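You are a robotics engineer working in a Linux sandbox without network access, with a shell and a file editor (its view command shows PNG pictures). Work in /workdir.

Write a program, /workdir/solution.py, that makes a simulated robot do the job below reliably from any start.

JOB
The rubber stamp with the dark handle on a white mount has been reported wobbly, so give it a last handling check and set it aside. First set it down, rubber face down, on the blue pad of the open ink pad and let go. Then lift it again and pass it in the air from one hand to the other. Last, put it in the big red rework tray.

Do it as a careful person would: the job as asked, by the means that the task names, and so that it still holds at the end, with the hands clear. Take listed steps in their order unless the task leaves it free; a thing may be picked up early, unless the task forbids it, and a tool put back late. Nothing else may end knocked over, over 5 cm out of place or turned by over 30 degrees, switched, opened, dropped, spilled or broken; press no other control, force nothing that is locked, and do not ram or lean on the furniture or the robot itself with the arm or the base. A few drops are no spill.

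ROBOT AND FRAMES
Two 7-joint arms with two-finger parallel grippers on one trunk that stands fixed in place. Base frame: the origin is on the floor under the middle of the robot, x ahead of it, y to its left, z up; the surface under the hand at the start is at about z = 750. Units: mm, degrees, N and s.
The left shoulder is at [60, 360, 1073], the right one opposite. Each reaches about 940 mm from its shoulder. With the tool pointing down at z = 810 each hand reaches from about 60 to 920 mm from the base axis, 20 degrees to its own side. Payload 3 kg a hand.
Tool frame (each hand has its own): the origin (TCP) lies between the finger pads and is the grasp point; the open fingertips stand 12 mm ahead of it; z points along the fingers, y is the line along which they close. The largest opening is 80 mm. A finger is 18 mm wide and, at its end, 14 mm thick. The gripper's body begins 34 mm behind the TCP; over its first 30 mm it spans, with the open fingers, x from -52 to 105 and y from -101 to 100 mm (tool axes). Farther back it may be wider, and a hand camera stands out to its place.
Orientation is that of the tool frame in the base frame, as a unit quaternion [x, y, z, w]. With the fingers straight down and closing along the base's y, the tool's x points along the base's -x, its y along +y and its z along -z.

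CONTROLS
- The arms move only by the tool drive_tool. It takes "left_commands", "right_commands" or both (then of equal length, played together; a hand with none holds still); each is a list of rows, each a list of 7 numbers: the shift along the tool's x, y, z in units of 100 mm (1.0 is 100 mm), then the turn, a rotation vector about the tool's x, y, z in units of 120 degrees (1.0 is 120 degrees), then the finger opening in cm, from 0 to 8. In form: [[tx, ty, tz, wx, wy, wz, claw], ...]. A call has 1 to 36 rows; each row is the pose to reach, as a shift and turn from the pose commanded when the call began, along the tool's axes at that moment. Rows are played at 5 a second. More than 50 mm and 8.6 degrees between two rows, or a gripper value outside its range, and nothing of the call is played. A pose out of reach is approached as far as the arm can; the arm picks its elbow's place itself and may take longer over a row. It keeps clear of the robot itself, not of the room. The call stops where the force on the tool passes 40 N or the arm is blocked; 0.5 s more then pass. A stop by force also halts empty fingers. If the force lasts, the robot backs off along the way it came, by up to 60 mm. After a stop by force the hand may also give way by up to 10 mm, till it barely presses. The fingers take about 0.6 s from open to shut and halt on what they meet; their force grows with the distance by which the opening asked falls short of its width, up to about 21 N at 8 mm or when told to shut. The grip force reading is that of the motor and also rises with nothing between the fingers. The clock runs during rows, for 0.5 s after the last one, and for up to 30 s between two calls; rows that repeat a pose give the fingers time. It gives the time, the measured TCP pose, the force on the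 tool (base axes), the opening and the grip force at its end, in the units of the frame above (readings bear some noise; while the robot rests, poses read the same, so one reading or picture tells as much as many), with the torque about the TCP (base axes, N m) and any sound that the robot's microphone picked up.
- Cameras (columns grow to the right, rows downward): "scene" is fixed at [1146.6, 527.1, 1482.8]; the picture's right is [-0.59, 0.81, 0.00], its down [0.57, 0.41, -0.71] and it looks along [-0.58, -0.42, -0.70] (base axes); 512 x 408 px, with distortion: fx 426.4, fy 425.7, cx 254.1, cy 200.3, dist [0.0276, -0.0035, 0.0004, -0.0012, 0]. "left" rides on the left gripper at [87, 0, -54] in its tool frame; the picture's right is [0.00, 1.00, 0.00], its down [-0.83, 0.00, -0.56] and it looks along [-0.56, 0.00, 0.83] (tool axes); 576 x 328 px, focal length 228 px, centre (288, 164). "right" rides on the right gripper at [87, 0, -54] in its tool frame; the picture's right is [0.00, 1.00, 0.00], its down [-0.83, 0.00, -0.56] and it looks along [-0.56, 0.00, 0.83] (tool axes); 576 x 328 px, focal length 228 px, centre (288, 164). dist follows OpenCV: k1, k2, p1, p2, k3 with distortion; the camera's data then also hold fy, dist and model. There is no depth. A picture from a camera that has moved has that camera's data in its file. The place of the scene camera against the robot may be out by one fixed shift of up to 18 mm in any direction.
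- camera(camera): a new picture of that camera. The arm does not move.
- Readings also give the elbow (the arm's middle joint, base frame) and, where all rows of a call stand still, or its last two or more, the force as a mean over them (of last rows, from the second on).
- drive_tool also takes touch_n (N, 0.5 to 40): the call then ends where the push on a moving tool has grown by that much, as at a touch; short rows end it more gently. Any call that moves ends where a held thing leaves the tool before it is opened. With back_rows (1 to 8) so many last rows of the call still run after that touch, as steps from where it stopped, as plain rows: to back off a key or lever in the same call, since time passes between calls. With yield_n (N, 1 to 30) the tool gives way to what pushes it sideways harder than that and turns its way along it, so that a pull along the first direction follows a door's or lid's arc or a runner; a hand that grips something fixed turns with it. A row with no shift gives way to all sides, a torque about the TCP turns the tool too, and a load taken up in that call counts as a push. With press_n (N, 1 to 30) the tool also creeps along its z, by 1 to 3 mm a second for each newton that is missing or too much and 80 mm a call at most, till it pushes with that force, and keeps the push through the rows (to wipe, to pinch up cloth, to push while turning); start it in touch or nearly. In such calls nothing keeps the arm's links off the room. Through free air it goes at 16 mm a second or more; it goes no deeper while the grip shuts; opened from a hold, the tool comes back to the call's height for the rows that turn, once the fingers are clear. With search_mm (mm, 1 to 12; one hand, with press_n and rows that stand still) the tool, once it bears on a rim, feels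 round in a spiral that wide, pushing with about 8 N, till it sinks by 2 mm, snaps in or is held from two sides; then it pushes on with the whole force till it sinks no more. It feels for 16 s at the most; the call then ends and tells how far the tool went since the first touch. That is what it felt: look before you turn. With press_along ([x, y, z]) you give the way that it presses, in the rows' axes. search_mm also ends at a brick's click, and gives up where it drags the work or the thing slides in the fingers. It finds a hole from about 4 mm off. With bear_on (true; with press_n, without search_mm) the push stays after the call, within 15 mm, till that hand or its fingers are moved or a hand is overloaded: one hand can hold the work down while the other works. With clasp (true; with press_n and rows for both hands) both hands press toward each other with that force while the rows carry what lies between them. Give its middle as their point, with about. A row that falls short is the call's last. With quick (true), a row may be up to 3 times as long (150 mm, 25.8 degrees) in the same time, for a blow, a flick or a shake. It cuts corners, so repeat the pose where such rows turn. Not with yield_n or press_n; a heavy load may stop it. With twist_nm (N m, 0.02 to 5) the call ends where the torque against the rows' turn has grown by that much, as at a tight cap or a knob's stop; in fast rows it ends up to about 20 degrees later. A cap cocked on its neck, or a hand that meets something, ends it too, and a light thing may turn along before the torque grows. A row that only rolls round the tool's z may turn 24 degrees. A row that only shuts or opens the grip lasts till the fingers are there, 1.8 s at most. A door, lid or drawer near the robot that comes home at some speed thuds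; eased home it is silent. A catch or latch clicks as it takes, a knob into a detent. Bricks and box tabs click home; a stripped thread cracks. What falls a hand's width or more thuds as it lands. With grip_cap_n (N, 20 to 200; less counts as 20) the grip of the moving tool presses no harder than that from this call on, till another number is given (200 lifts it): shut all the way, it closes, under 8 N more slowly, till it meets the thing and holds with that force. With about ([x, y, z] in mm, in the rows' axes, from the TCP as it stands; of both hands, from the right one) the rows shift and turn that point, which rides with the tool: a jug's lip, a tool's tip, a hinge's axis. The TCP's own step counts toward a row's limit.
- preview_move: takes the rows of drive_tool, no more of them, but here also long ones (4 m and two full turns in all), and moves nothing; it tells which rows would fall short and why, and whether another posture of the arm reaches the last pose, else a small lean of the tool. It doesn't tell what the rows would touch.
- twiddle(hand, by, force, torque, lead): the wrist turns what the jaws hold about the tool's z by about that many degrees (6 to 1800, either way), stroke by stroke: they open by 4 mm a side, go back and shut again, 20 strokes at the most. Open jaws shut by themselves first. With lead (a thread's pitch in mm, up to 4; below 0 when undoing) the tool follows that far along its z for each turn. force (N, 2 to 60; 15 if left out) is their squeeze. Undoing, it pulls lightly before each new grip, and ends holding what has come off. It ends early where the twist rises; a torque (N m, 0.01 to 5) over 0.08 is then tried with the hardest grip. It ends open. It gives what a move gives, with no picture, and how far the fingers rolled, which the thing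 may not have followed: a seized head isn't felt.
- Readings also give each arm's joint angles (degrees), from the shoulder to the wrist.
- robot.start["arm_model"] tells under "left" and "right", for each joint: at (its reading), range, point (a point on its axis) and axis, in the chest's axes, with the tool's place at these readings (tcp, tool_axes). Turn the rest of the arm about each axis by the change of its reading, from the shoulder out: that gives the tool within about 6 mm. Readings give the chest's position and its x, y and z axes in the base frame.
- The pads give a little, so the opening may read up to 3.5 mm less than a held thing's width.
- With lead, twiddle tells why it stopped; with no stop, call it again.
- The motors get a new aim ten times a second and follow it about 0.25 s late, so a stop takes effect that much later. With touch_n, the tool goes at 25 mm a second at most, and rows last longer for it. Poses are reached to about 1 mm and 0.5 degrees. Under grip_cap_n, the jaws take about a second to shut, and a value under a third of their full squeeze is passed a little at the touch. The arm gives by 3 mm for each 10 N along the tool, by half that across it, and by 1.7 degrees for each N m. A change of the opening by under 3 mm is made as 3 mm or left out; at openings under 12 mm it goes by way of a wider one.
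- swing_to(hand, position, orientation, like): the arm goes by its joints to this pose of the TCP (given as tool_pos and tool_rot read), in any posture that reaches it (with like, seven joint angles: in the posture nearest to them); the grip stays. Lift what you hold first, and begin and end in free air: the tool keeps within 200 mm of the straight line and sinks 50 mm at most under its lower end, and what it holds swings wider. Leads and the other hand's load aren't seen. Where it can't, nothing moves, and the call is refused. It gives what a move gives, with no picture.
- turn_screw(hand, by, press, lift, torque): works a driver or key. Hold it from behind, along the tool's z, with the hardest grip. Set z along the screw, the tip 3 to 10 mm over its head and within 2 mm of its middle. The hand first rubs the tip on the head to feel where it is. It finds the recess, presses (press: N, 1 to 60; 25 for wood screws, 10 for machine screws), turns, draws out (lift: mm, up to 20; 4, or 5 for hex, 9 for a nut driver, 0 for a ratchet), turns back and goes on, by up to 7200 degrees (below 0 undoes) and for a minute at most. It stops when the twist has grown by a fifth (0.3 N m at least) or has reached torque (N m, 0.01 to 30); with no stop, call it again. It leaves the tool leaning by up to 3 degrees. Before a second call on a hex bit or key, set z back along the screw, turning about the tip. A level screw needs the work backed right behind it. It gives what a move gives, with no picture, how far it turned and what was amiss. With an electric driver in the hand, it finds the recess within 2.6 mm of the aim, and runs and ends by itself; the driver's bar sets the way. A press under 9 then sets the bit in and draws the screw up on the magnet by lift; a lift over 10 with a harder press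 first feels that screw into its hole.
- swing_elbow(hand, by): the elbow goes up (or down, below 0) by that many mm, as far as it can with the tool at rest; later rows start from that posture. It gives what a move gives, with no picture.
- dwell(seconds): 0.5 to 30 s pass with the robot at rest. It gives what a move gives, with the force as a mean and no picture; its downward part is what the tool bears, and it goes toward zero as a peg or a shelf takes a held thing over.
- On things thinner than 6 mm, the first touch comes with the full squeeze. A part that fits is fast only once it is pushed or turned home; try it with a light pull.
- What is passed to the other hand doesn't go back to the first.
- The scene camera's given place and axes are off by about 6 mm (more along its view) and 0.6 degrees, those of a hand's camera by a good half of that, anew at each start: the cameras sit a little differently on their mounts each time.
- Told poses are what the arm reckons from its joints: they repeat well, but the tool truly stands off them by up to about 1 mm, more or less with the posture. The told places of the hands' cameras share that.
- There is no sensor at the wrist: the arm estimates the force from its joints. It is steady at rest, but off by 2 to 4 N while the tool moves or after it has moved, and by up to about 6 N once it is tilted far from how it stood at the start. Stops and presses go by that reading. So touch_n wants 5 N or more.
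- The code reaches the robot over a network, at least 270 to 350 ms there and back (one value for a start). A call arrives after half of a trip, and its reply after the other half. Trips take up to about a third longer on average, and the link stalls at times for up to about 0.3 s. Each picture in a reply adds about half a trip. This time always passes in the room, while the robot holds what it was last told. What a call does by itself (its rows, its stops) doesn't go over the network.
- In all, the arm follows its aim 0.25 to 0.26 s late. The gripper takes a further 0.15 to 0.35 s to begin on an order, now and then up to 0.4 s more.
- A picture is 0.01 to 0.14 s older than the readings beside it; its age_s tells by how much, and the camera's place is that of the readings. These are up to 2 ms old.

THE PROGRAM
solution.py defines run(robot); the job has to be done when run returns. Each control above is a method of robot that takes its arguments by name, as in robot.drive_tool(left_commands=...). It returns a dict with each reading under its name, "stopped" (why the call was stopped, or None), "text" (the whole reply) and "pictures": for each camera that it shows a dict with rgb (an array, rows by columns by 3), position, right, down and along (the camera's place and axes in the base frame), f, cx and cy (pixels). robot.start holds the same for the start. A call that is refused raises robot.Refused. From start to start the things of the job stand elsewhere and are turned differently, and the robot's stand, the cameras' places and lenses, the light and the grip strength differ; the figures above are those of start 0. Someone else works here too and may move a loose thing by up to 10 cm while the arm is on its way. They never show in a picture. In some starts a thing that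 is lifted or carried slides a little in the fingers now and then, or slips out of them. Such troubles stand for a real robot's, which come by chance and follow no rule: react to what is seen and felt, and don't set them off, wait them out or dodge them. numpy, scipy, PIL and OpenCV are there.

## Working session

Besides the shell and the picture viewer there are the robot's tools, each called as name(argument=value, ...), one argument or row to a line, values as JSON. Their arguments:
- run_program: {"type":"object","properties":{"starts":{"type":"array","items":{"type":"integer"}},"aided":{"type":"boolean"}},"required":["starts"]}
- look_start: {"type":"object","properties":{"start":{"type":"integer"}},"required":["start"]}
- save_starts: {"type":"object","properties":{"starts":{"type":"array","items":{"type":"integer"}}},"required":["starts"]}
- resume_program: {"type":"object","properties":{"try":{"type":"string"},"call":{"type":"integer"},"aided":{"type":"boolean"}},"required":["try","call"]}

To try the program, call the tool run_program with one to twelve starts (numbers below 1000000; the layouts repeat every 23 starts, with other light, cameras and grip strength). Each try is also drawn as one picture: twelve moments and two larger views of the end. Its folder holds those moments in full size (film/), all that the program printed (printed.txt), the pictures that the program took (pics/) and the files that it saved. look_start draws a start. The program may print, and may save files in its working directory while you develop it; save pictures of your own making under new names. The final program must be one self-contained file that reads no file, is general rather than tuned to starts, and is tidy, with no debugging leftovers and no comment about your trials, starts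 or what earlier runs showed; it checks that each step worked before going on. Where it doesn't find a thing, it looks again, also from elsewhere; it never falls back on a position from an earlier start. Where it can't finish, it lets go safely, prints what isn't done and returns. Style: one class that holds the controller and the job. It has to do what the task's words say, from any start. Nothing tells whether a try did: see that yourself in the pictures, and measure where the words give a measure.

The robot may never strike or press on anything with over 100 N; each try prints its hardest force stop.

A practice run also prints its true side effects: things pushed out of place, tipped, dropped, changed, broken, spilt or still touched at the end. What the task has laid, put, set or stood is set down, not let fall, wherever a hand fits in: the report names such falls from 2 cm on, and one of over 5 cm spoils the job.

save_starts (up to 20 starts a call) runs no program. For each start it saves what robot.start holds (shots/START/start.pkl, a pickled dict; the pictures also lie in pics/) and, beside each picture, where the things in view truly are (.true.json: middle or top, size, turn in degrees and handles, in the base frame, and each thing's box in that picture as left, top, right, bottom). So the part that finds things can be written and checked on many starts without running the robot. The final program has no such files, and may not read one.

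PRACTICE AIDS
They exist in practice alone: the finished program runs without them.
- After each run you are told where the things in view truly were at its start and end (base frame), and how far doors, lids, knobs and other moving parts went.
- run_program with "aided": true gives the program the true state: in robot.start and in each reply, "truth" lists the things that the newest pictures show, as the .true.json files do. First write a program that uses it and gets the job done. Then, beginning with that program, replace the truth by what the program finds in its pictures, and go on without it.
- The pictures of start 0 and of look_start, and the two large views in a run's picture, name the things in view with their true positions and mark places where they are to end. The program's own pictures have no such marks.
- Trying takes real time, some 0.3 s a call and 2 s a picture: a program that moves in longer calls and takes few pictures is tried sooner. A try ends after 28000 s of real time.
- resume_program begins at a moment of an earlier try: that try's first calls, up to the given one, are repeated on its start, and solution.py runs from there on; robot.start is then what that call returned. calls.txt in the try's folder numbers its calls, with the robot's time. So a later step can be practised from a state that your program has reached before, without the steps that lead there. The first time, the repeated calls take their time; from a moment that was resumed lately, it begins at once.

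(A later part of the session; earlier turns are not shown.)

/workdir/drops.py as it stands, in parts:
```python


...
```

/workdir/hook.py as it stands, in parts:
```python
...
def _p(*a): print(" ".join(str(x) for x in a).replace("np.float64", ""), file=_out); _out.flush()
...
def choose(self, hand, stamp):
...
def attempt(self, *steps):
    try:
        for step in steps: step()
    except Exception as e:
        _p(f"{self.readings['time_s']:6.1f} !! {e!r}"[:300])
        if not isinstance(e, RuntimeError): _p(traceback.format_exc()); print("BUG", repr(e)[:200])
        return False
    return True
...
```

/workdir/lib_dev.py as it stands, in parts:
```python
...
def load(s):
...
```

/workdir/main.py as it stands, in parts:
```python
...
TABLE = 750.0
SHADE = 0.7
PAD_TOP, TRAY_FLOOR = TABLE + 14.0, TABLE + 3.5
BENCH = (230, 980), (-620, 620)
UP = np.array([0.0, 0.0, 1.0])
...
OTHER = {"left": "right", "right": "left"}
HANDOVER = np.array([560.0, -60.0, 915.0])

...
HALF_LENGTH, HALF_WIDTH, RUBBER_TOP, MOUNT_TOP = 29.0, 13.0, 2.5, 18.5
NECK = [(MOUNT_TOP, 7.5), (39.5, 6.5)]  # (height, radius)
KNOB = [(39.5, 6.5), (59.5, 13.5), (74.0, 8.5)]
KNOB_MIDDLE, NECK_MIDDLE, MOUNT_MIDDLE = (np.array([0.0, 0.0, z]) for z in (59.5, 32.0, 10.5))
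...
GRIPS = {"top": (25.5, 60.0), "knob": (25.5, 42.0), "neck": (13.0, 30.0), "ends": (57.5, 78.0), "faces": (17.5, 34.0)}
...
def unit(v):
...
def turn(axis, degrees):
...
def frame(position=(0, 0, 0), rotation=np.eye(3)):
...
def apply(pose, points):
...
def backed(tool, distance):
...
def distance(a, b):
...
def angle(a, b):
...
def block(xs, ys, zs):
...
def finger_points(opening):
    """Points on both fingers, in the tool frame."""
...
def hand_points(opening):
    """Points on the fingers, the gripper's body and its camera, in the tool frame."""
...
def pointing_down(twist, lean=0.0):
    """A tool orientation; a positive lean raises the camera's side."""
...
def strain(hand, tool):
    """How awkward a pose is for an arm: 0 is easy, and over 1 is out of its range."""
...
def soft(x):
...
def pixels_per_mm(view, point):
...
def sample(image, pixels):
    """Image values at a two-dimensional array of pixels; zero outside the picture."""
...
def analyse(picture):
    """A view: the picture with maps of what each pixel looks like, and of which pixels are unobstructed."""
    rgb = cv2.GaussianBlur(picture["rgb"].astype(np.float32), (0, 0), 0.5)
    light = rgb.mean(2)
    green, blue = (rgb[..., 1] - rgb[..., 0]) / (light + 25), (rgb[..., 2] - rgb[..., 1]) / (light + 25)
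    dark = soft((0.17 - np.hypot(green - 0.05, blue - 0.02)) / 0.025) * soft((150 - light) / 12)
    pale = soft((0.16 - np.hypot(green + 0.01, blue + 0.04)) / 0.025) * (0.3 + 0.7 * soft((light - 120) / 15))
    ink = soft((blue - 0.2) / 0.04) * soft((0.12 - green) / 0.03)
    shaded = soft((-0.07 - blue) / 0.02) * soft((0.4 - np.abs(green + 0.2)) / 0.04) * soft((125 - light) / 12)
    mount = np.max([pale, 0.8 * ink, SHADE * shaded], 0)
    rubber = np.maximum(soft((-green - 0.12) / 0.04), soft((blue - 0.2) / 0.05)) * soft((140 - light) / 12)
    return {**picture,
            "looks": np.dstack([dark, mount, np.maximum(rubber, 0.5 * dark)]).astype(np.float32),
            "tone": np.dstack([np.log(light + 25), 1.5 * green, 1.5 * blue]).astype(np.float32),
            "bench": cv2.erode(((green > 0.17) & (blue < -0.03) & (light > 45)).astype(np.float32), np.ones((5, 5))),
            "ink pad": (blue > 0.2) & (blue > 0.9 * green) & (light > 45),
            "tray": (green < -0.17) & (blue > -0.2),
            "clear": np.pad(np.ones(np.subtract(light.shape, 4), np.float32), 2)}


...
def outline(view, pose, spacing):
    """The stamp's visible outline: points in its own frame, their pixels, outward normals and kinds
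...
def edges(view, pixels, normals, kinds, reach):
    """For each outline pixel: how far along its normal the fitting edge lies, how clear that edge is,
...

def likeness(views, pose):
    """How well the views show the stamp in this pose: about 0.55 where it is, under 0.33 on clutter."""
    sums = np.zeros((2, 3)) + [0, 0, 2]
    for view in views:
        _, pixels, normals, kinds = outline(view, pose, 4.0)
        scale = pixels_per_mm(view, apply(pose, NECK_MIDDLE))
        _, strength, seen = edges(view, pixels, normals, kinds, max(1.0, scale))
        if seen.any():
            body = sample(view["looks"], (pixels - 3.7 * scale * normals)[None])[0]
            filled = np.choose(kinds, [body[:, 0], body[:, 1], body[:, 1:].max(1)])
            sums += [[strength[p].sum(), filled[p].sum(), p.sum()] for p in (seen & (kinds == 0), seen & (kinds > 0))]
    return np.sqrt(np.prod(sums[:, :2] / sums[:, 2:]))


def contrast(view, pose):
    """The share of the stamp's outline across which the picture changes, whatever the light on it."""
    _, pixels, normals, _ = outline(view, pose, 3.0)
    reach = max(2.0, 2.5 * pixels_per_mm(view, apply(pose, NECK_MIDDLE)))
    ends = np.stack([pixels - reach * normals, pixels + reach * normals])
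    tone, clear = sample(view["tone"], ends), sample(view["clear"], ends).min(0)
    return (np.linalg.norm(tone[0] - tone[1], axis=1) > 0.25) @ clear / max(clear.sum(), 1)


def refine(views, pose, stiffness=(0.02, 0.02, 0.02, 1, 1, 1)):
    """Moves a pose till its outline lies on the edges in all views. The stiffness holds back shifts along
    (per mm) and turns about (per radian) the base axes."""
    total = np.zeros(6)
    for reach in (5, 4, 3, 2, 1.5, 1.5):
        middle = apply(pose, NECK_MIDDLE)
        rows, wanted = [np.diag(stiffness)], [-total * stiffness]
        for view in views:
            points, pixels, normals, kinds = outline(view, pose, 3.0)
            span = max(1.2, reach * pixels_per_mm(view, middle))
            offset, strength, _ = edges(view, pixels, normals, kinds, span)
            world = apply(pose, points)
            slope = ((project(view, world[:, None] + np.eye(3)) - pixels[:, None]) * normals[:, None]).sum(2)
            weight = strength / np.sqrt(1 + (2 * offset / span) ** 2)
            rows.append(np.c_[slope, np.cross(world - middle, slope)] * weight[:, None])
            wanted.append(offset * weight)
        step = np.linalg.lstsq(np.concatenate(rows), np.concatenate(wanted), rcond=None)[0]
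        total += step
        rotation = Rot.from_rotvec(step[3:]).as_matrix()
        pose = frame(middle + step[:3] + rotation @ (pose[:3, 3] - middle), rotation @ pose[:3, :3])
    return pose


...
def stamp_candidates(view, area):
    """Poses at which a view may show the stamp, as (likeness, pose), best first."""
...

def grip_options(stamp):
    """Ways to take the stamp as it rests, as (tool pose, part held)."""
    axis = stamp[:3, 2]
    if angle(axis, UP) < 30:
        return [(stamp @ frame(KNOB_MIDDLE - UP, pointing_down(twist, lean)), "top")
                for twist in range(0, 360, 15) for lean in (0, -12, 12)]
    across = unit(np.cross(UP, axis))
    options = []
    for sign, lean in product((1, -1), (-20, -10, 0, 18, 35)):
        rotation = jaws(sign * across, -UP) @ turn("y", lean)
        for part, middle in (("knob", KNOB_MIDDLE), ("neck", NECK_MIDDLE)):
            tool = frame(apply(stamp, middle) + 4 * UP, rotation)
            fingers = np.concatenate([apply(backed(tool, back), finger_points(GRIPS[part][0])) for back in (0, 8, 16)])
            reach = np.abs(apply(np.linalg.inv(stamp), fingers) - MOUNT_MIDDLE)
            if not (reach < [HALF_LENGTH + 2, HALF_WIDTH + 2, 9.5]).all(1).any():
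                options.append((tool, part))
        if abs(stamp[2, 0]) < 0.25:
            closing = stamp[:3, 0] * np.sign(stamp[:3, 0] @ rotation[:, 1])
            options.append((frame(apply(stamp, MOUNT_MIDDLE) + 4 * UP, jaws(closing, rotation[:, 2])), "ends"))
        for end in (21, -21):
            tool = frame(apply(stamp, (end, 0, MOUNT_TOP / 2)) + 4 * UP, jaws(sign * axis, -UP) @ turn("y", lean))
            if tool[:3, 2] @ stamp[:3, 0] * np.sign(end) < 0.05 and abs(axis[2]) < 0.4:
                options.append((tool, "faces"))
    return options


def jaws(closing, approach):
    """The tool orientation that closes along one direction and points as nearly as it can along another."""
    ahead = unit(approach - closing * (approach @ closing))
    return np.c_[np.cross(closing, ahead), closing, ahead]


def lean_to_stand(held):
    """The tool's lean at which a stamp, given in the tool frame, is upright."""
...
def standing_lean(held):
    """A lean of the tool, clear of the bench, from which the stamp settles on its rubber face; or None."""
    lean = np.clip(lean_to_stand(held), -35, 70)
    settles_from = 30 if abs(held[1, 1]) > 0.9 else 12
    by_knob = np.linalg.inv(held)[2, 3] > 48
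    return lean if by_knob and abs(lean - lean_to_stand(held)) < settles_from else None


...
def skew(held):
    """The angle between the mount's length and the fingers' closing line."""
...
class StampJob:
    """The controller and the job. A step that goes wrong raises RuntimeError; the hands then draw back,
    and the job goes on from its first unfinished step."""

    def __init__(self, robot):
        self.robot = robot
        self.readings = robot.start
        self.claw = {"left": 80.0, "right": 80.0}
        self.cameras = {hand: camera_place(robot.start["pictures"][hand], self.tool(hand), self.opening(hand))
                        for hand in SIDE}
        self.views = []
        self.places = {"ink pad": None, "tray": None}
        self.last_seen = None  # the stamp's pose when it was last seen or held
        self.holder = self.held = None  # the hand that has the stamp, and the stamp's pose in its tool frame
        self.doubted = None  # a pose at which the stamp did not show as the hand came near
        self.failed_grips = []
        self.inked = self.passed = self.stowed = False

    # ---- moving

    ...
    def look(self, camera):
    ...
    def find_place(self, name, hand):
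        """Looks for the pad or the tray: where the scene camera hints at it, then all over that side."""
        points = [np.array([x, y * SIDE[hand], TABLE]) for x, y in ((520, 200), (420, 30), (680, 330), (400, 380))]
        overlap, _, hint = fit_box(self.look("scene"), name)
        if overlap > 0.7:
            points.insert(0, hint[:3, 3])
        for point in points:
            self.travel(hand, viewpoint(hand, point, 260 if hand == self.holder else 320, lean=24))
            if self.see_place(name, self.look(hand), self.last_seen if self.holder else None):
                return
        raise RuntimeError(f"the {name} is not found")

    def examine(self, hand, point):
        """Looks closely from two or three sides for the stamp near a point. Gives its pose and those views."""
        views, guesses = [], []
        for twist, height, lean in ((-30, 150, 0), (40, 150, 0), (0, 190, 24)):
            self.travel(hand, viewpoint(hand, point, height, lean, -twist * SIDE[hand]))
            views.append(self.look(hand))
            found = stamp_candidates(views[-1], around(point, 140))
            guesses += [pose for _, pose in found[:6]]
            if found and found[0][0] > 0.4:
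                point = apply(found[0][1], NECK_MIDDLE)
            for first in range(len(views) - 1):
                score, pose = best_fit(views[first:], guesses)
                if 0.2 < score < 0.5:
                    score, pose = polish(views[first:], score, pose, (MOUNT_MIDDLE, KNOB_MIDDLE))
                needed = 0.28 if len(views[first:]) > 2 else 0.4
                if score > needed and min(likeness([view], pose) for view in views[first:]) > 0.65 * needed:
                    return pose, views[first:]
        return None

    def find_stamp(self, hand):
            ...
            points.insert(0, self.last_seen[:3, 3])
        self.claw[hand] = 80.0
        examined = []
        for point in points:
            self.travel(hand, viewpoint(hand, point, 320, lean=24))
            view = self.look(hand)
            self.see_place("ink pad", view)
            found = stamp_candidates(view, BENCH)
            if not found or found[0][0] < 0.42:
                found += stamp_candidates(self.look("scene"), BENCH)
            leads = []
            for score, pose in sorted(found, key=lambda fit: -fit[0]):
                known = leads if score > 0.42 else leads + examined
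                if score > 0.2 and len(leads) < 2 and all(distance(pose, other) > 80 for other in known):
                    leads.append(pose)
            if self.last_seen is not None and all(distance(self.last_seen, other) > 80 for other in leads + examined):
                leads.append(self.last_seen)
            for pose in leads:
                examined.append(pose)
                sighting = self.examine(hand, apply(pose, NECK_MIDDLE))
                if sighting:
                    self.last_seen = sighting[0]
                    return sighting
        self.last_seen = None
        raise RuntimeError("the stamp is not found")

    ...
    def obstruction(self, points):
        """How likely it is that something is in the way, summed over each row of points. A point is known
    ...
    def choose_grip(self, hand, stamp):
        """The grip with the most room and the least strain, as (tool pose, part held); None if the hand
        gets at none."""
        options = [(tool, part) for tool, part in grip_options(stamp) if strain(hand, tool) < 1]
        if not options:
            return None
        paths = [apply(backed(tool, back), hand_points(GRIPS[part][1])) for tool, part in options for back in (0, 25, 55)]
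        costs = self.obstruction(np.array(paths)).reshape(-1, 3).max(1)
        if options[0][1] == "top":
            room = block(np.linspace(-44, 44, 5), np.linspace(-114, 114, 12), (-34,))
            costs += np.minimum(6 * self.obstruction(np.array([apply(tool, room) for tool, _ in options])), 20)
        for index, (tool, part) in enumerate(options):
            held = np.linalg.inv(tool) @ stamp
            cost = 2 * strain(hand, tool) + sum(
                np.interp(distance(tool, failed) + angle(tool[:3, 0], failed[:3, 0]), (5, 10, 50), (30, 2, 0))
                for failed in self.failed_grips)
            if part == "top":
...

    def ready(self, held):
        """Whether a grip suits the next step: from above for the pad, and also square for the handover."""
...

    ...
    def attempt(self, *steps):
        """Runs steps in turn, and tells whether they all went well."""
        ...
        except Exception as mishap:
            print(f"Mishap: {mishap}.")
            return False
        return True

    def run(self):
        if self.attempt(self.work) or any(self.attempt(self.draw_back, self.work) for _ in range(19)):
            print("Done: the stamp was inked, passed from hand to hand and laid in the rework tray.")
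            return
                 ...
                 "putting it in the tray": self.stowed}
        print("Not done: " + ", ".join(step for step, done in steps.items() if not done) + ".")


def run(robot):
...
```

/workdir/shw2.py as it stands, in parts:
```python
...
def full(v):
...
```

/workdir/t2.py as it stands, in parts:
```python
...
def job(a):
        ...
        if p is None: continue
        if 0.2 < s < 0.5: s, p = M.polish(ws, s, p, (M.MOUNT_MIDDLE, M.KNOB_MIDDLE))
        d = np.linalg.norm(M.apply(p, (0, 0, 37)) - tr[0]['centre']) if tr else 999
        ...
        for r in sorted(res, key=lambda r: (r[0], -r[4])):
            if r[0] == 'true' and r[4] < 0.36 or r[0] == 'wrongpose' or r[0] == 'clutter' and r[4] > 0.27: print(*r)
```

```bash
cd /workdir && python - <<'EOF'
s = open('main.py').read()
def rep(a, b, n=1):
    global s
    assert s.count(a) == n, (a, s.count(a))
    s = s.replace(a, b)
rep('SHADE = 0.7\n', '')
rep('SHADE * shaded', '0.7 * shaded')
rep('''    rubber = np.maximum(soft((-green - 0.12) / 0.04), soft((blue - 0.2) / 0.05)) * soft((140 - light) / 12)
''', '''    rubber = np.max([soft((-green - 0.12) / 0.04) * soft((140 - light) / 12), ink, 0.5 * dark], 0)
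''')
rep('np.dstack([dark, mount, np.maximum(rubber, 0.5 * dark)])', 'np.dstack([dark, mount, rubber])')

a = s.index('def likeness('); b = s.index('def refine(')
s = s[:a] + '''def contrast(view, pose):
    """The share of the stamp's outline across which the picture changes, whatever the light on it."""
    _, pixels, normals, _ = outline(view, pose, 4.0)
    reach = max(2.0, 2.5 * pixels_per_mm(view, apply(pose, NECK_MIDDLE)))
    ends = np.stack([pixels - reach * normals, pixels + reach * normals])
    if not ends.size:
        return 0.0
    tone, clear = sample(view["tone"], ends), sample(view["clear"], ends).min(0)
    return (np.linalg.norm(tone[0] - tone[1], axis=1) > 0.25) @ clear / max(clear.sum(), 1)


def likeness(views, pose):
    """How well the views show the stamp in this pose: about 0.55 where it is, under 0.25 on clutter."""
    sums = np.zeros((2, 3)) + [0, 0, 2]
    for view in views:
        _, pixels, normals, kinds = outline(view, pose, 4.0)
        scale = pixels_per_mm(view, apply(pose, NECK_MIDDLE))
        _, strength, seen = edges(view, pixels, normals, kinds, max(1.0, scale))
        if seen.any():
            body = sample(view["looks"], (pixels - 3.7 * scale * normals)[None])[0]
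            filled = np.choose(kinds, [body[:, 0], body[:, 1], body[:, 1:].max(1)])
            sums += [[strength[p].sum(), filled[p].sum(), p.sum()] for p in (seen & (kinds == 0), seen & (kinds > 0))]
    return np.sqrt(np.prod(sums[:, :2] / sums[:, 2:]) * np.mean([contrast(view, pose) for view in views]))


''' + s[b:]

rep('''                if 0.2 < score < 0.5:''', '''                if 0.15 < score < 0.5:''')
rep('''                needed = 0.28 if len(views[first:]) > 2 else 0.4
                if score > needed and min(likeness([view], pose) for view in views[first:]) > 0.65 * needed:
''', '''                needed = 0.23 if len(views[first:]) > 2 else 0.38
                if score > needed and min(contrast(view, pose) for view in views[first:]) > 0.62:
''')

a = s.index('            if not found or found[0][0] < 0.42:'); b = s.index('        self.last_seen = None\n        raise RuntimeError("the stamp is not found")')
s = s[:a] + '''            if not found or found[0][0] < 0.35:
                found += stamp_candidates(self.look("scene"), BENCH)
            if self.last_seen is not None:
                found.append((0.3, self.last_seen))
            leads = []
            for score, pose in sorted(found, key=lambda fit: -fit[0]):
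                known = leads if score > 0.35 else leads + examined
                if score > 0.17 and len(leads) < 3 and all(distance(pose, other) > 80 for other in known):
                    leads.append(pose)
            for pose in leads:
                examined.append(pose)
                sighting = self.examine(hand, apply(pose, NECK_MIDDLE))
                if sighting:
                    self.last_seen = sighting[0]
                    return sighting
''' + s[b:]
rep('raise RuntimeError("the stamp is not found")', 'raise LookupError("the stamp is not found")')
rep('raise RuntimeError(f"the {name} is not found")', 'raise LookupError(f"the {name} is not found")')

a = s.index('def grip_options('); b = s.index('def jaws(')
s = s[:a] + '''def fingers_clear(tool, part):
    """Whether the open fingers get to a tool pose, given in the stamp's frame, without touching the stamp."""
    points = np.concatenate([apply(backed(tool, back), finger_points(GRIPS[part][1] - 3)) for back in (0, 8, 16)])
    in_mount = (np.abs(points - MOUNT_MIDDLE) < [HALF_LENGTH + 1, HALF_WIDTH + 1, 9.5]).all(1)
    in_handle = np.hypot(points[:, 0], points[:, 1]) < np.interp(points[:, 2], *zip(*NECK, *KNOB), left=0, right=0)
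    return not (in_mount | in_handle).any()


def grip_options(stamp):
    """Ways to take the stamp as it rests, as (tool pose, part held, degrees by which the jaws are askew)."""
    axis = stamp[:3, 2]
    if angle(axis, UP) < 30:
        return [(stamp @ frame(KNOB_MIDDLE - UP, pointing_down(twist, lean)), "top", 0)
                for twist in range(0, 360, 15) for lean in (0, -12, 12)]
    across = unit(np.cross(UP, axis))
    holds = [("knob", KNOB_MIDDLE, across, askew) for askew in (0, -20, 20, -40, 40)]
    holds += [("neck", NECK_MIDDLE, across, askew) for askew in (0, -20, 20)]
    if abs(stamp[2, 0]) < 0.25:
        holds.append(("ends", MOUNT_MIDDLE, stamp[:3, 0], 0))
    if abs(axis[2]) < 0.4:
        holds += [("faces", (end, 0, MOUNT_TOP / 2), axis, askew) for end in (21, -21) for askew in (0, -20, 20)]
    options = []
    for (part, middle, closing, askew), sign, lean in product(holds, (1, -1), (-20, -10, 0, 18, 35)):
        tool = frame(apply(stamp, middle) + 4 * UP, turn("z", askew) @ jaws(sign * closing, -UP) @ turn("y", lean))
        over_mount = tool[:3, 2] @ stamp[:3, 0] * np.sign(middle[0]) > 0.05
        if not over_mount and fingers_clear(np.linalg.inv(stamp) @ tool, part):
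            options.append((tool, part, abs(askew)))
    return options


''' + s[b:]
rep('''    by_knob = np.linalg.inv(held)[2, 3] > 48
''', '''    by_knob = np.linalg.inv(held)[2, 3] > 48 and abs(held[1, 2]) < 0.22
''')

a = s.index('        options = [(tool, part) for tool, part in grip_options'); b = s.index('    def ready(')
s = s[:a] + '''        options = [option for option in grip_options(stamp) if strain(hand, option[0]) < 1]
        if not options:
            return None
        paths = [apply(backed(tool, back), hand_points(GRIPS[part][1]))
                 for tool, part, _ in options for back in (0, 25, 55)]
        costs = self.obstruction(np.array(paths)).reshape(-1, 3).max(1)
        if options[0][1] == "top":
            room = block(np.linspace(-44, 44, 5), np.linspace(-114, 114, 12), (-34,))
            costs += np.minimum(6 * self.obstruction(np.array([apply(option[0], room) for option in options])), 20)
        for index, (tool, part, askew) in enumerate(options):
            held = np.linalg.inv(tool) @ stamp
            cost = 2 * strain(hand, tool) + askew / 5
            for failed in self.failed_grips:
                cost += 8 * (distance(tool, failed) < 8 and abs(tool[:3, 1] @ failed[:3, 1]) > 0.98)
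                cost += 8 * (distance(tool, failed) < 8 and angle(tool[:3, 0], failed[:3, 0]) < 5)
            if part == "top":
                cost += angle(held[:3, 2], -UP) / 6 + min(skew(held), 30) / 30 + 6 * (not self.ready(held))
            elif hand == "right" and standing_lean(held) is not None:
                cost += abs(lean_to_stand(held) - standing_lean(held)) / 20
            else:
                cost += angle(tool[:3, 2], -UP) / 10 + {"ends": 4, "knob": 6, "neck": 6, "faces": 8}[part]
            costs[index] += cost
        return options[costs.argmin()][:2] if costs.min() < 100 else None

''' + s[b:]
rep('HANDOVER = np.array([560.0, -60.0, 915.0])', 'HANDOVER = np.array([560.0, -60.0, 870.0])')

rep('''            print(f"Mishap: {mishap}.")
''', '''            print(f"Mishap: {mishap}.")
            self.patience -= 8 if isinstance(mishap, LookupError) else 1
''')
rep('''        if self.attempt(self.work) or any(self.attempt(self.draw_back, self.work) for _ in range(19)):
''', '''        done = self.attempt(self.work)
        while not done and self.patience > 0:
            done = self.attempt(self.draw_back, self.work)
        if done:
''')
rep('''", ".join(step for step, done in steps.items() if not done)''', '''", ".join(step for step in steps if not steps[step])''')
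rep('''        self.inked = self.passed = self.stowed = False
''', '''        self.inked = self.passed = self.stowed = False
        self.patience = 30  # mishaps borne before giving up; a fruitless search counts as several
''')
rep('''A step that goes wrong raises RuntimeError; the hands then draw back,
    and the job goes on''', '''A step that goes wrong raises an error; the hands then draw back,
    and the job goes on''')
open('main.py', 'w').write(s)
h = open('hook.py').read()
h = h.replace('''        if not isinstance(e, RuntimeError): _p(''', '''        self.patience -= 8 if isinstance(e, LookupError) else 1
        if type(e) not in (RuntimeError, LookupError): _p(''')
open('hook.py', 'w').write(h)
EOF
sed -i 's/if 0.2 < s < 0.5/if 0.15 < s < 0.5/; s/r\[4\] > 0.27/r[4] > 0.2/' t2.py; time python t2.py "[0]" '009_*' '011_*' '012_*'
cat > t6.py <<'EOF'
import pickle, numpy as np, glob, sys, re, os
import cv2; cv2.setNumThreads(1)
import main as M
from shw2 import full
from multiprocessing import Pool
def job(run):
    log = [v for v in pickle.load(open(run + '/log.pkl', 'rb')) if v['cam'] != 'scene']
    times = [float(l.split()[0]) for l in open(run + '/trace.txt') if '> find_stamp' in l]
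    out = []; seen = []
    for t in times:
        v = next((v for v in log if v['t'] > t + 0.2), None)
        if not v or not v['truth'] or v['truth']['centre'][2] < 700 or any(np.abs(np.subtract(v['truth']['centre'], k)).max() < 10 for k in seen): continue
        seen.append(v['truth']['centre'])
        f = M.stamp_candidates(full(v), M.BENCH)
        near = [np.linalg.norm(M.apply(p, (0, 0, 37)) - v['truth']['centre']) < 50 for _, p in f]
        out.append((run[5:], t, v['truth']['tilt'], round(float(max([s for (s, _), n in zip(f, near) if n], default=0)), 2), round(float(max([s for (s, _), n in zip(f, near) if not n], default=0)), 2)))
    return out
res = sum(Pool(2).map(job, sorted(glob.glob('runs/012*')), 1), [])
print(len(res), 'true', np.percentile([r[3] for r in res], [0, 2, 10, 50]), 'clutter', np.percentile([r[4] for r in res], [50, 90, 100]))
print([r for r in res if r[3] < 0.35])
EOF
python t6.py
```

```text
SHADE 0
true
    88
    [0.27 0.33 0.43 0.56 0.63 0.66 0.67]
    [0.19 0.29 0.34 0.5  0.59 0.62 0.63]
    [0.69 0.8  0.97 0.99 1.   1.   1.  ]
    [-4. -4. -4. -2.  2.  4. 15.]
wrongpose
    4
    [0.13 0.14 0.16 0.24 0.37 0.4  0.41]
    [0.   0.   0.02 0.14 0.31 0.34 0.35]
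    [0.   0.02 0.1  0.49 0.88 0.96 0.98]
    [-8.   -7.64 -6.2  -2.   -0.6  -0.12  0.  ]
clutter
    50
    [0.04 0.05 0.06 0.08 0.17 0.22 0.25]
    [0.   0.   0.   0.02 0.09 0.12 0.15]
    [0.   0.   0.   0.2  0.43 0.55 0.57]
    [-23.   -21.04 -17.    -4.5    6.     9.04  11.  ]
clutter 011_start15 106.8 3 0.25 0.0 0.57 -12 [892.0, 65.0]
clutter 012_start29 2247.6 3 0.22 0.15 0.42 2 [508.0, 342.0]
clutter 012_start29 148.8 3 0.21 0.12 0.55 -6 [793.0, -698.0]
true 011_start15 132.1 3 0.35 0.32 0.8 -4 [415.0, -51.0]
true 012_start33 261.9 3 0.34 0.25 1.0 2 [623.0, 364.0]
true 012_start23 138.9 2 0.32 0.3 0.69 4 [511.0, 75.0]
true 012_start43 341.5 3 0.27 0.19 1.0 2 [453.0, 378.0]
wrongpose 012_start32 373.3 3 0.41 0.35 0.98 -2 [712.0, 220.0]
wrongpose 009_start15 109.0 3 0.27 0.21 0.64 -2 [407.0, -47.0]
wrongpose 011_start15 118.0 3 0.22 0.0 0.0 0 [413.0, -51.0]
wrongpose 012_start32 186.0 3 0.13 0.07 0.34 -8 [561.0, -5.0]
82 true [0.09   0.1396 0.302  0.52  ] clutter [0.15 0.2  0.28]
[('012_start23', 135.1, 102, 0.17, 0.08), ('012_start24', 93.4, 89, 0.29, 0.16), ('012_start25', 39.0, 89, 0.32, 0.15), ('012_start26', 37.8, 114, 0.26, 0.18), ('012_start26', 78.3, 110, 0.23, 0.19), ('012_start26', 181.7, 89, 0.3, 0.14), ('012_start31', 189.9, 110, 0.18, 0.13), ('012_start32', 181.8, 114, 0.09, 0.19), ('012_start33', 309.3, 110, 0.09, 0.13), ('012_start43', 314.4, 110, 0.27, 0.28)]
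real	1m33.752s
user	2m58.401s
sys	0m2.229s
```

```bash
cd /workdir && (cat main.py hook.py drops.py; echo 'SEED=1; PLAN={"fresh":0,"inked":1,"left":1}') > solution.py
cat > summ2.py <<'EOF'
import sys, glob, re, collections
for d in sorted(glob.glob(f'runs/{sys.argv[1]}_*'), key=lambda d: int(d.split('start')[1].split('_')[0])):
    t = open(d + '/trace.txt').read().splitlines()
    steps = [l.split('> ')[1].split()[0] for l in t if ' > ' in l]
    end = [l for l in t if re.match(r'\s*\d+\.\d ', l)][-1].split()[0]
    m = collections.defaultdict(list)
    for l in t:
        if '!!' in l: m[re.sub(r'.*Error\(.(the )?|.\)$', '', l)[:34]].append(round(float(l.split()[0])))
    print(d[9:], end + 's', ' '.join(f'{k[:5]}:{steps.count(k)}' for k in ('pick', 'examine', 'set_aside')), dict(m) or '')
EOF
```

```text
(no output)
```

run_program(
  starts=[24,28,29,32,33,43,34,35,36,37],
  aided=true,
)

```text
start 24: the program ran to its end; ended at 297 s after 167 calls; force stops 0; side effects: none; picture: runs/013_start24/film.png
truly, at the start (base frame, mm): rubber stamp middle [622.0, -242.0, 787.0], turned 12.0 degrees; ink pad top [463.0, -11.0, 764.0], turned 97.0 degrees; rework tray middle [505.0, 323.0, 785.0], turned -10.0 degrees; bench brush middle [650.0, -380.0, 767.0], turned -90.0 degrees; marker pen middle [710.0, -130.0, 759.0], turned -172.0 degrees; parts scale tare button middle [644.0, -35.0, 769.0], slid to -0.0 (shut 0.0, open 2.0)
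truly, at the end (base frame, mm): rubber stamp middle [533.0, 346.0, 767.0], turned 169.0 degrees; ink pad top [463.0, -11.0, 764.0], turned 97.0 degrees; rework tray middle [505.0, 322.0, 785.0], turned -11.0 degrees; bench brush middle [650.0, -380.0, 767.0], turned -90.0 degrees; lot book middle [655.0, -520.0, 753.0], turned -90.0 degrees; ink pad middle [427.0, -15.0, 758.0], turned 97.0 degrees; parts scale middle [730.0, 20.0, 759.0], turned -90.0 degrees; parts scale tare button middle [644.0, -35.0, 769.0], slid to -0.0 (shut 0.0, open 2.0)
truly, parts that move: parts scale tare button slides from 0 (shut) to 2 (open) mm: -0 at the start, -0 to -0 on the way, -0 at the end
Done: the stamp was inked, passed from hand to hand and laid in the rework tray.

start 28: the program ran to its end; ended at 299 s after 185 calls; force stops 0; side effects: none; picture: runs/013_start28/film.png
truly, at the start (base frame, mm): rubber stamp middle [749.0, -172.0, 787.0], turned 145.0 degrees; ink pad top [553.0, -25.0, 764.0], turned 77.0 degrees; rework tray middle [587.0, 416.0, 785.0], turned 1.0 degrees; bench brush middle [750.0, -330.0, 767.0], turned -90.0 degrees; marker pen middle [810.0, -80.0, 759.0], turned -172.0 degrees; ink pad middle [518.0, -17.0, 758.0], turned 77.0 degrees; parts scale tare button middle [744.0, 15.0, 769.0], slid to -0.0 (shut 0.0, open 2.0); flux cleaner wick pot middle [940.0, -200.0, 799.0], turned -180.0 degrees; lot book middle [755.0, -470.0, 753.0], turned -90.0 degrees
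truly, at the end (base frame, mm): rubber stamp middle [603.0, 419.0, 767.0], turned 91.0 degrees; ink pad top [553.0, -26.0, 764.0], turned 77.0 degrees; rework tray middle [587.0, 416.0, 785.0], turned 1.0 degrees; bench brush middle [750.0, -330.0, 767.0], turned -90.0 degrees
truly, parts that move: parts scale tare button slides from 0 (shut) to 2 (open) mm: -0 at the start, -0 to -0 on the way, -0 at the end
Done: the stamp was inked, passed from hand to hand and laid in the rework tray.

start 29: the program ran to its end; ended at 283 s after 162 calls; force stops 0; side effects: none; picture: runs/013_start29/film.png
truly, at the start (base frame, mm): rubber stamp middle [668.0, -246.0, 787.0], turned 90.0 degrees; ink pad top [460.0, -115.0, 764.0], turned 5.0 degrees; rework tray middle [665.0, 345.0, 785.0], turned -100.0 degrees; bench brush middle [700.0, -380.0, 767.0], turned -90.0 degrees; ink pad middle [457.0, -79.0, 758.0], turned 5.0 degrees; marker pen middle [760.0, -130.0, 759.0], turned -172.0 degrees; parts scale tare button middle [694.0, -35.0, 769.0], slid to -0.0 (shut 0.0, open 2.0); parts scale middle [780.0, 20.0, 759.0], turned -90.0 degrees; flux cleaner wick pot middle [890.0, -250.0, 799.0], turned 180.0 degrees; lot book middle [705.0, -520.0, 753.0], turned -90.0 degrees
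truly, at the end (base frame, mm): rubber stamp middle [670.0, 373.0, 767.0], turned -9.0 degrees; ink pad top [460.0, -115.0, 764.0], turned 5.0 degrees; rework tray middle [665.0, 345.0, 785.0], turned -100.0 degrees; parts scale middle [780.0, 20.0, 759.0], turned -90.0 degrees; bench brush middle [700.0, -380.0, 767.0], turned -90.0 degrees; parts scale tare button middle [694.0, -35.0, 769.0], slid to -0.0 (shut 0.0, open 2.0); lot book middle [705.0, -520.0, 753.0], turned -90.0 degrees; ink pad middle [457.0, -79.0, 758.0], turned 5.0 degrees
truly, parts that move: parts scale tare button slides from 0 (shut) to 2 (open) mm: -0 at the start, -0 to -0 on the way, -0 at the end
Done: the stamp was inked, passed from hand to hand and laid in the rework tray.

start 32: the program ran to its end; ended at 279 s after 154 calls; force stops 0; side effects: none; picture: runs/013_start32/film.png
truly, at the start (base frame, mm): rubber stamp middle [467.0, -318.0, 787.0], turned -81.0 degrees; ink pad top [506.0, 27.0, 764.0], turned -124.0 degrees; rework tray middle [634.0, 380.0, 785.0], turned 93.0 degrees; ink pad middle [536.0, 7.0, 758.0], turned -124.0 degrees
truly, at the end (base frame, mm): rubber stamp middle [626.0, 400.0, 767.0], turned 22.0 degrees; ink pad top [506.0, 27.0, 764.0], turned -124.0 degrees; rework tray middle [634.0, 380.0, 785.0], turned 93.0 degrees; parts scale middle [830.0, 70.0, 759.0], turned -90.0 degrees; parts scale tare button middle [744.0, 15.0, 769.0], slid to -0.0 (shut 0.0, open 2.0); ink pad middle [536.0, 7.0, 758.0], turned -124.0 degrees; bench brush middle [750.0, -330.0, 767.0], turned -90.0 degrees
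truly, parts that move: parts scale tare button slides from 0 (shut) to 2 (open) mm: -0 at the start, -0 to -0 on the way, -0 at the end
Done: the stamp was inked, passed from hand to hand and laid in the rework tray.

start 33: the program ran to its end; ended at 207 s after 117 calls; force stops 0; side effects: none; picture: runs/013_start33/film.png
truly, at the start (base frame, mm): rubber stamp middle [500.0, -21.0, 787.0], turned 167.0 degrees; ink pad top [642.0, -212.0, 764.0], turned 3.0 degrees; rework tray middle [599.0, 410.0, 785.0], turned -161.0 degrees; ink pad middle [640.0, -177.0, 758.0], turned 3.0 degrees; parts scale tare button middle [744.0, 15.0, 769.0], slid to -0.0 (shut 0.0, open 2.0); marker pen middle [810.0, -80.0, 759.0], turned -172.0 degrees; bench brush middle [750.0, -330.0, 767.0], turned -90.0 degrees; parts scale middle [830.0, 70.0, 759.0], turned -90.0 degrees; flux cleaner wick pot middle [940.0, -200.0, 799.0], turned 180.0 degrees
truly, at the end (base frame, mm): rubber stamp middle [609.0, 387.0, 767.0], turned -161.0 degrees; ink pad top [642.0, -212.0, 764.0], turned 3.0 degrees; rework tray middle [599.0, 410.0, 785.0], turned -161.0 degrees; ink pad middle [640.0, -177.0, 758.0], turned 3.0 degrees; bench brush middle [750.0, -330.0, 767.0], turned -90.0 degrees; parts scale middle [830.0, 70.0, 759.0], turned -90.0 degrees; parts scale tare button middle [744.0, 15.0, 769.0], slid to -0.0 (shut 0.0, open 2.0)
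truly, parts that move: parts scale tare button slides from 0 (shut) to 2 (open) mm: -0 at the start, -0 to -0 on the way, -0 at the end
Done: the stamp was inked, passed from hand to hand and laid in the rework tray.

start 43: the program ran to its end; ended at 608 s after 312 calls; force stops 0; side effects: stamp was dropped, not set down; rubber stamp was let fall 10 cm into its place; picture: runs/013_start43/film.png
truly, at the start (base frame, mm): rubber stamp middle [635.0, -151.0, 787.0], turned 142.0 degrees; ink pad top [424.0, -26.0, 764.0], turned -166.0 degrees; rework tray middle [435.0, 385.0, 785.0], turned -174.0 degrees; ink pad middle [433.0, -61.0, 758.0], turned -166.0 degrees; parts scale tare button middle [544.0, 15.0, 769.0], slid to -0.0 (shut 0.0, open 2.0); marker pen middle [610.0, -80.0, 759.0], turned -172.0 degrees; parts scale middle [630.0, 70.0, 759.0], turned -90.0 degrees; bench brush middle [550.0, -330.0, 767.0], turned -90.0 degrees; flux cleaner wick pot middle [740.0, -200.0, 799.0], turned 180.0 degrees
truly, at the end (base frame, mm): rubber stamp middle [459.0, 387.0, 767.0], turned -84.0 degrees; ink pad top [424.0, -26.0, 764.0], turned -166.0 degrees; rework tray middle [435.0, 385.0, 785.0], turned -174.0 degrees; bench brush middle [550.0, -330.0, 767.0], turned -90.0 degrees; lot book middle [555.0, -470.0, 753.0], turned -90.0 degrees; parts scale middle [630.0, 70.0, 759.0], turned -90.0 degrees; parts scale tare button middle [544.0, 15.0, 769.0], slid to -0.0 (shut 0.0, open 2.0)
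truly, parts that move: parts scale tare button slides from 0 (shut) to 2 (open) mm: -0 at the start, -0 to -0 on the way, -0 at the end; red test socket turns from 0 (shut) to 90 (open) degrees: 0 at the start, 0 to 0 on the way, 0 at the end; lead test button slides from 0 (shut) to 4 (open) mm: -0 at the start, -0 to -0 on the way, -0 at the end
Done: the stamp was inked, passed from hand to hand and laid in the rework tray.

start 34: the program ran to its end; ended at 278 s after 156 calls; force stops 0; side effects: none; picture: runs/013_start34/film.png
truly, at the start (base frame, mm): rubber stamp middle [462.0, -378.0, 787.0], turned 129.0 degrees; ink pad top [523.0, -246.0, 764.0], turned 51.0 degrees; rework tray middle [591.0, 283.0, 785.0], turned 4.0 degrees; ink pad middle [495.0, -223.0, 758.0], turned 51.0 degrees; bench brush middle [700.0, -380.0, 767.0], turned -90.0 degrees; parts scale tare button middle [694.0, -35.0, 769.0], slid to -0.0 (shut 0.0, open 2.0)
truly, at the end (base frame, mm): rubber stamp middle [593.0, 282.0, 791.0], turned -176.0 degrees; ink pad top [523.0, -246.0, 764.0], turned 51.0 degrees; rework tray middle [591.0, 283.0, 785.0], turned 4.0 degrees; parts scale middle [780.0, 20.0, 759.0], turned -90.0 degrees; ink pad middle [495.0, -223.0, 758.0], turned 51.0 degrees; parts scale tare button middle [694.0, -35.0, 769.0], slid to -0.0 (shut 0.0, open 2.0); bench brush middle [700.0, -380.0, 767.0], turned -90.0 degrees; lot book middle [705.0, -520.0, 753.0], turned -90.0 degrees
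truly, parts that move: parts scale tare button slides from 0 (shut) to 2 (open) mm: -0 at the start, -0 to -0 on the way, -0 at the end
Done: the stamp was inked, passed from hand to hand and laid in the rework tray.

start 35: the program ran to its end; ended at 485 s after 295 calls; force stops 0; side effects: none; picture: runs/013_start35/film.png
truly, at the start (base frame, mm): rubber stamp middle [356.0, -305.0, 787.0], turned 110.0 degrees; ink pad top [495.0, -26.0, 764.0], turned -34.0 degrees; rework tray middle [552.0, 361.0, 785.0], turned 168.0 degrees; ink pad middle [515.0, 4.0, 758.0], turned -34.0 degrees; bench brush middle [650.0, -380.0, 767.0], turned -90.0 degrees; parts scale tare button middle [644.0, -35.0, 769.0], slid to -0.0 (shut 0.0, open 2.0); marker pen middle [710.0, -130.0, 759.0], turned -172.0 degrees; parts scale middle [730.0, 20.0, 759.0], turned -90.0 degrees
truly, at the end (base frame, mm): rubber stamp middle [579.0, 384.0, 767.0], turned -12.0 degrees; ink pad top [495.0, -26.0, 764.0], turned -34.0 degrees; rework tray middle [552.0, 361.0, 785.0], turned 168.0 degrees; bench brush middle [650.0, -380.0, 767.0], turned -90.0 degrees; lot book middle [655.0, -520.0, 753.0], turned -90.0 degrees; ink pad middle [515.0, 4.0, 758.0], turned -34.0 degrees; parts scale middle [730.0, 20.0, 759.0], turned -90.0 degrees; parts scale tare button middle [644.0, -35.0, 769.0], slid to -0.0 (shut 0.0, open 2.0)
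truly, parts that move: parts scale tare button slides from 0 (shut) to 2 (open) mm: -0 at the start, -0 to -0 on the way, -0 at the end
Done: the stamp was inked, passed from hand to hand and laid in the rework tray.

start 36: the program ran to its end; ended at 721 s after 420 calls; force stops 0; side effects: none; picture: runs/013_start36/film.png
truly, at the start (base frame, mm): rubber stamp middle [617.0, -397.0, 787.0], turned -55.0 degrees; ink pad top [541.0, -254.0, 764.0], turned 9.0 degrees; rework tray middle [563.0, 357.0, 785.0], turned -11.0 degrees; ink pad middle [535.0, -218.0, 758.0], turned 9.0 degrees; bench brush middle [700.0, -380.0, 767.0], turned -90.0 degrees; parts scale tare button middle [694.0, -35.0, 769.0], slid to -0.0 (shut 0.0, open 2.0); parts scale middle [780.0, 20.0, 759.0], turned -90.0 degrees
truly, at the end (base frame, mm): rubber stamp middle [585.0, 353.0, 767.0], turned -101.0 degrees; ink pad top [541.0, -254.0, 764.0], turned 9.0 degrees; rework tray middle [563.0, 357.0, 785.0], turned -11.0 degrees; ink pad middle [535.0, -218.0, 758.0], turned 9.0 degrees; bench brush middle [700.0, -380.0, 767.0], turned -90.0 degrees; lot book middle [705.0, -520.0, 753.0], turned -90.0 degrees; parts scale middle [780.0, 20.0, 759.0], turned -90.0 degrees; parts scale tare button middle [694.0, -35.0, 769.0], slid to -0.0 (shut 0.0, open 2.0)
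truly, parts that move: parts scale tare button slides from 0 (shut) to 2 (open) mm: -0 at the start, -0 to -0 on the way, -0 at the end
Done: the stamp was inked, passed from hand to hand and laid in the rework tray.

start 37: the program ran to its end; ended at 224 s after 129 calls; force stops 0; side effects: none; picture: runs/013_start37/film.png
truly, at the start (base frame, mm): rubber stamp middle [544.0, -207.0, 787.0], turned -99.0 degrees; ink pad top [409.0, 26.0, 764.0], turned -40.0 degrees; rework tray middle [612.0, 384.0, 785.0], turned 172.0 degrees; marker pen middle [710.0, -130.0, 759.0], turned -172.0 degrees; bench brush middle [650.0, -380.0, 767.0], turned -90.0 degrees; parts scale tare button middle [644.0, -35.0, 769.0], slid to -0.0 (shut 0.0, open 2.0); flux cleaner wick pot middle [840.0, -250.0, 799.0], turned -180.0 degrees; ink pad middle [432.0, 54.0, 758.0], turned -40.0 degrees; parts scale middle [730.0, 20.0, 759.0], turned -90.0 degrees; lot book middle [655.0, -520.0, 753.0], turned -90.0 degrees
truly, at the end (base frame, mm): rubber stamp middle [618.0, 417.0, 767.0], turned -8.0 degrees; ink pad top [409.0, 26.0, 764.0], turned -40.0 degrees; rework tray middle [612.0, 384.0, 785.0], turned 172.0 degrees; bench brush middle [650.0, -380.0, 767.0], turned -90.0 degrees; lot book middle [655.0, -520.0, 753.0], turned -90.0 degrees; parts scale middle [730.0, 20.0, 759.0], turned -90.0 degrees; ink pad middle [432.0, 54.0, 758.0], turned -40.0 degrees; parts scale tare button middle [644.0, -35.0, 769.0], slid to -0.0 (shut 0.0, open 2.0)
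truly, parts that move: parts scale tare button slides from 0 (shut) to 2 (open) mm: -0 at the start, -0 to -0 on the way, -0 at the end
Done: the stamp was inked, passed from hand to hand and laid in the rework tray.
```

```bash
cd /workdir && python summ2.py 013
```

```text
start24 296.2s pick:7 exami:7 set_a:2 {'harness drop': [61, 200], 'stamp slipped out of the fingers': [137, 234]}
start28 298.8s pick:8 exami:7 set_a:3 {'harness drop': [54, 257], 'stamp is no longer where it was': [114]}
start29 282.1s pick:7 exami:6 set_a:3 {'harness drop': [58, 236], 'stamp slipped out of the fingers': [134]}
start32 278.6s pick:6 exami:6 set_a:2 {'harness drop': [61, 228]}
start33 206.5s pick:5 exami:4 set_a:1 {'harness drop': [60, 162]}
start34 277.5s pick:6 exami:6 set_a:2 {'harness drop': [60, 210]}
start35 484.4s pick:13 exami:12 set_a:6 {'stamp slipped out of the fingers': [30, 272, 389], 'harness drop': [159, 443]}
start36 719.9s pick:19 exami:18 set_a:11 {'stamp slipped out of the fingers': [34, 86, 158, 416, 487, 565], 'stamp is no longer where it was': [54], 'harness drop': [299, 674]}
start37 223.8s pick:6 exami:5 set_a:1 {'harness drop': [56, 181], 'stamp is no longer where it was': [76]}
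start43 606.9s pick:6 exami:24 set_a:2 {'harness drop': [59, 562], 'stamp is not found': [155, 248, 354]}
```

```bash
cd /workdir && python summ.py 013 v | sed -n '/start35/,/start37/p' | sed 's/(right, /(/; s/tostand, //; s/ (\[[^]]*\], ([^)]*), tilt, [0-9]*)//' | cut -c1-110 | uniq; python - <<'EOF'
import pickle
log = pickle.load(open('/workdir/runs/013_start43/log.pkl', 'rb'))
last = None
for v in log:
    if v['truth'] and (v['truth']['centre'], v['truth']['tilt']) != last and v['t'] > 55:
        last = (v['truth']['centre'], v['truth']['tilt']); print(round(v['t']), last, end='; ')
EOF
python shw.py 013_start43 62 86
```

```text
013_start35 484.4s pick:13 find_stamp:12 examine:12 find_place:1 set_aside:6 set_down:8 draw_back:5
       30.5 !! ('the stamp slipped out of the fingers')
     42.5  stamp [ 443.5 -190.6 760.3] tilt 88 grip (ends, lean, 0, -88, (0.1), (0.0))
     78.2  stamp [ 470. -175.1 760.2] tilt 89 grip (knob, lean, 10, 79, (0.73), (0.5))
      158.9 !! ('harness drop')
     172.2  stamp [516.6 31.4 775.1] tilt 103 grip (knob, lean, 0, -103, (0.39), (0.0))
     213.3  stamp [ 464.2 -133. 759.7] tilt 89 grip (knob, lean, 20, 69, (0.75), (0.0))
      271.9 !! ('the stamp slipped out of the fingers')
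     285.5  stamp [ 522.9 -132.9 760.1] tilt 88 grip (ends, lean, 0, -88, (0.41), (0.2))
     325.6  stamp [ 529.6 -134.6 760.9] tilt 89 grip (knob, lean, 20, 69, (0.77), (0.0))
      388.8 !! ('the stamp slipped out of the fingers')
      443.4 !! ('harness drop')
     455.6  stamp [555.6 248.9 765.6] tilt 90 grip (left, faces, lean, 20, 14, (0.48), (0.0))
013_start36 719.9s pick:19 find_stamp:18 examine:18 find_place:1 set_aside:11 set_down:10 draw_back:9
       34.1 !! ('the stamp slipped out of the fingers')
     49.3  stamp [ 576.3 -357.8 761.8] tilt 89 grip (knob, lean, 20, 69, (0.32), (0.0))
       53.6 !! ('the stamp is no longer where it was')
     68.0  stamp [ 566. -411.9 764.1] tilt 91 grip (knob, lean, 20, 71, (0.49), (0.2))
       85.5 !! ('the stamp slipped out of the fingers')
     99.1  stamp [ 612.7 -474.8 781.5] tilt 109 grip (faces, lean, 19, -105, (0.47), (0.0))
     140.5  stamp [ 561.6 -421.8 783.1] tilt 110 grip (knob, lean, 10, 100, (0.73), (0.0))
      158.1 !! ('the stamp slipped out of the fingers')
     173.3  stamp [ 609.3 -436.8 758.5] tilt 84 grip (neck, lean, 0, -84, (0.01), (0.0))
     212.5  stamp [ 578.6 -393.2 762.4] tilt 89 grip (knob, lean, 10, 79, (0.72), (0.9))
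      298.8 !! ('harness drop')
     313.6  stamp [ 619.7 -166. 762.4] tilt 92 grip (faces, lean, 2, -89, (0.18), (0.0))
     350.4  stamp [544. -81.6 763.1] tilt 90 grip (knob, lean, 10, 80, (0.78), (0.0))
      415.5 !! ('the stamp slipped out of the fingers')
     430.3  stamp [564.3 -80. 760.5] tilt 88 grip (ends, lean, 1, -88, (0.05), (0.0))
     469.8  stamp [529.1 -37.4 762.4] tilt 89 grip (knob, lean, 10, 79, (0.73), (0.2))
      487.1 !! ('the stamp slipped out of the fingers')
     502.8  stamp [598.3 -49.9 762.2] tilt 78 grip (knob, lean, 0, 78, (0.83), (1.4))
      565.3 !! ('the stamp slipped out of the fingers')
     579.5  stamp [576.7 -42.8 762. ] tilt 90 grip (knob, lean, 10, 80, (0.98), (0.0))
      673.5 !! ('harness drop')
     688.7  stamp [562.5 -28.4 759.9] tilt 90 grip (left, ends, lean, 0, -90, (0.31), (0.0))
013_start37 223.8s pick:6 find_stamp:5 examine:5 find_place:1 set_aside:1 set_down:3 draw_back:3
56 ([425.0, -26.0, 846.0], 1); 67 ([540.0, -4.0, 781.0], 87); 436 ([539.0, -3.0, 825.0], 87); 443 ([449.0, -226.0, 828.0], 89); 458 ([445.0, -234.0, 771.0], 110); 478 ([444.0, -234.0, 817.0], 110); 487 ([459.0, -235.0, 841.0], 20); 506 ([454.0, -222.0, 787.0], 0); 526 ([454.0, -222.0, 832.0], 0); 532 ([561.0, -47.0, 855.0], 45); 540 ([561.0, -47.0, 854.0], 45); 568 ([467.0, 378.0, 767.0], 89); 590 ([467.0, 378.0, 812.0], 89); 594 ([459.0, 387.0, 915.0], 90); 607 ([459.0, 387.0, 767.0], 89); 
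```

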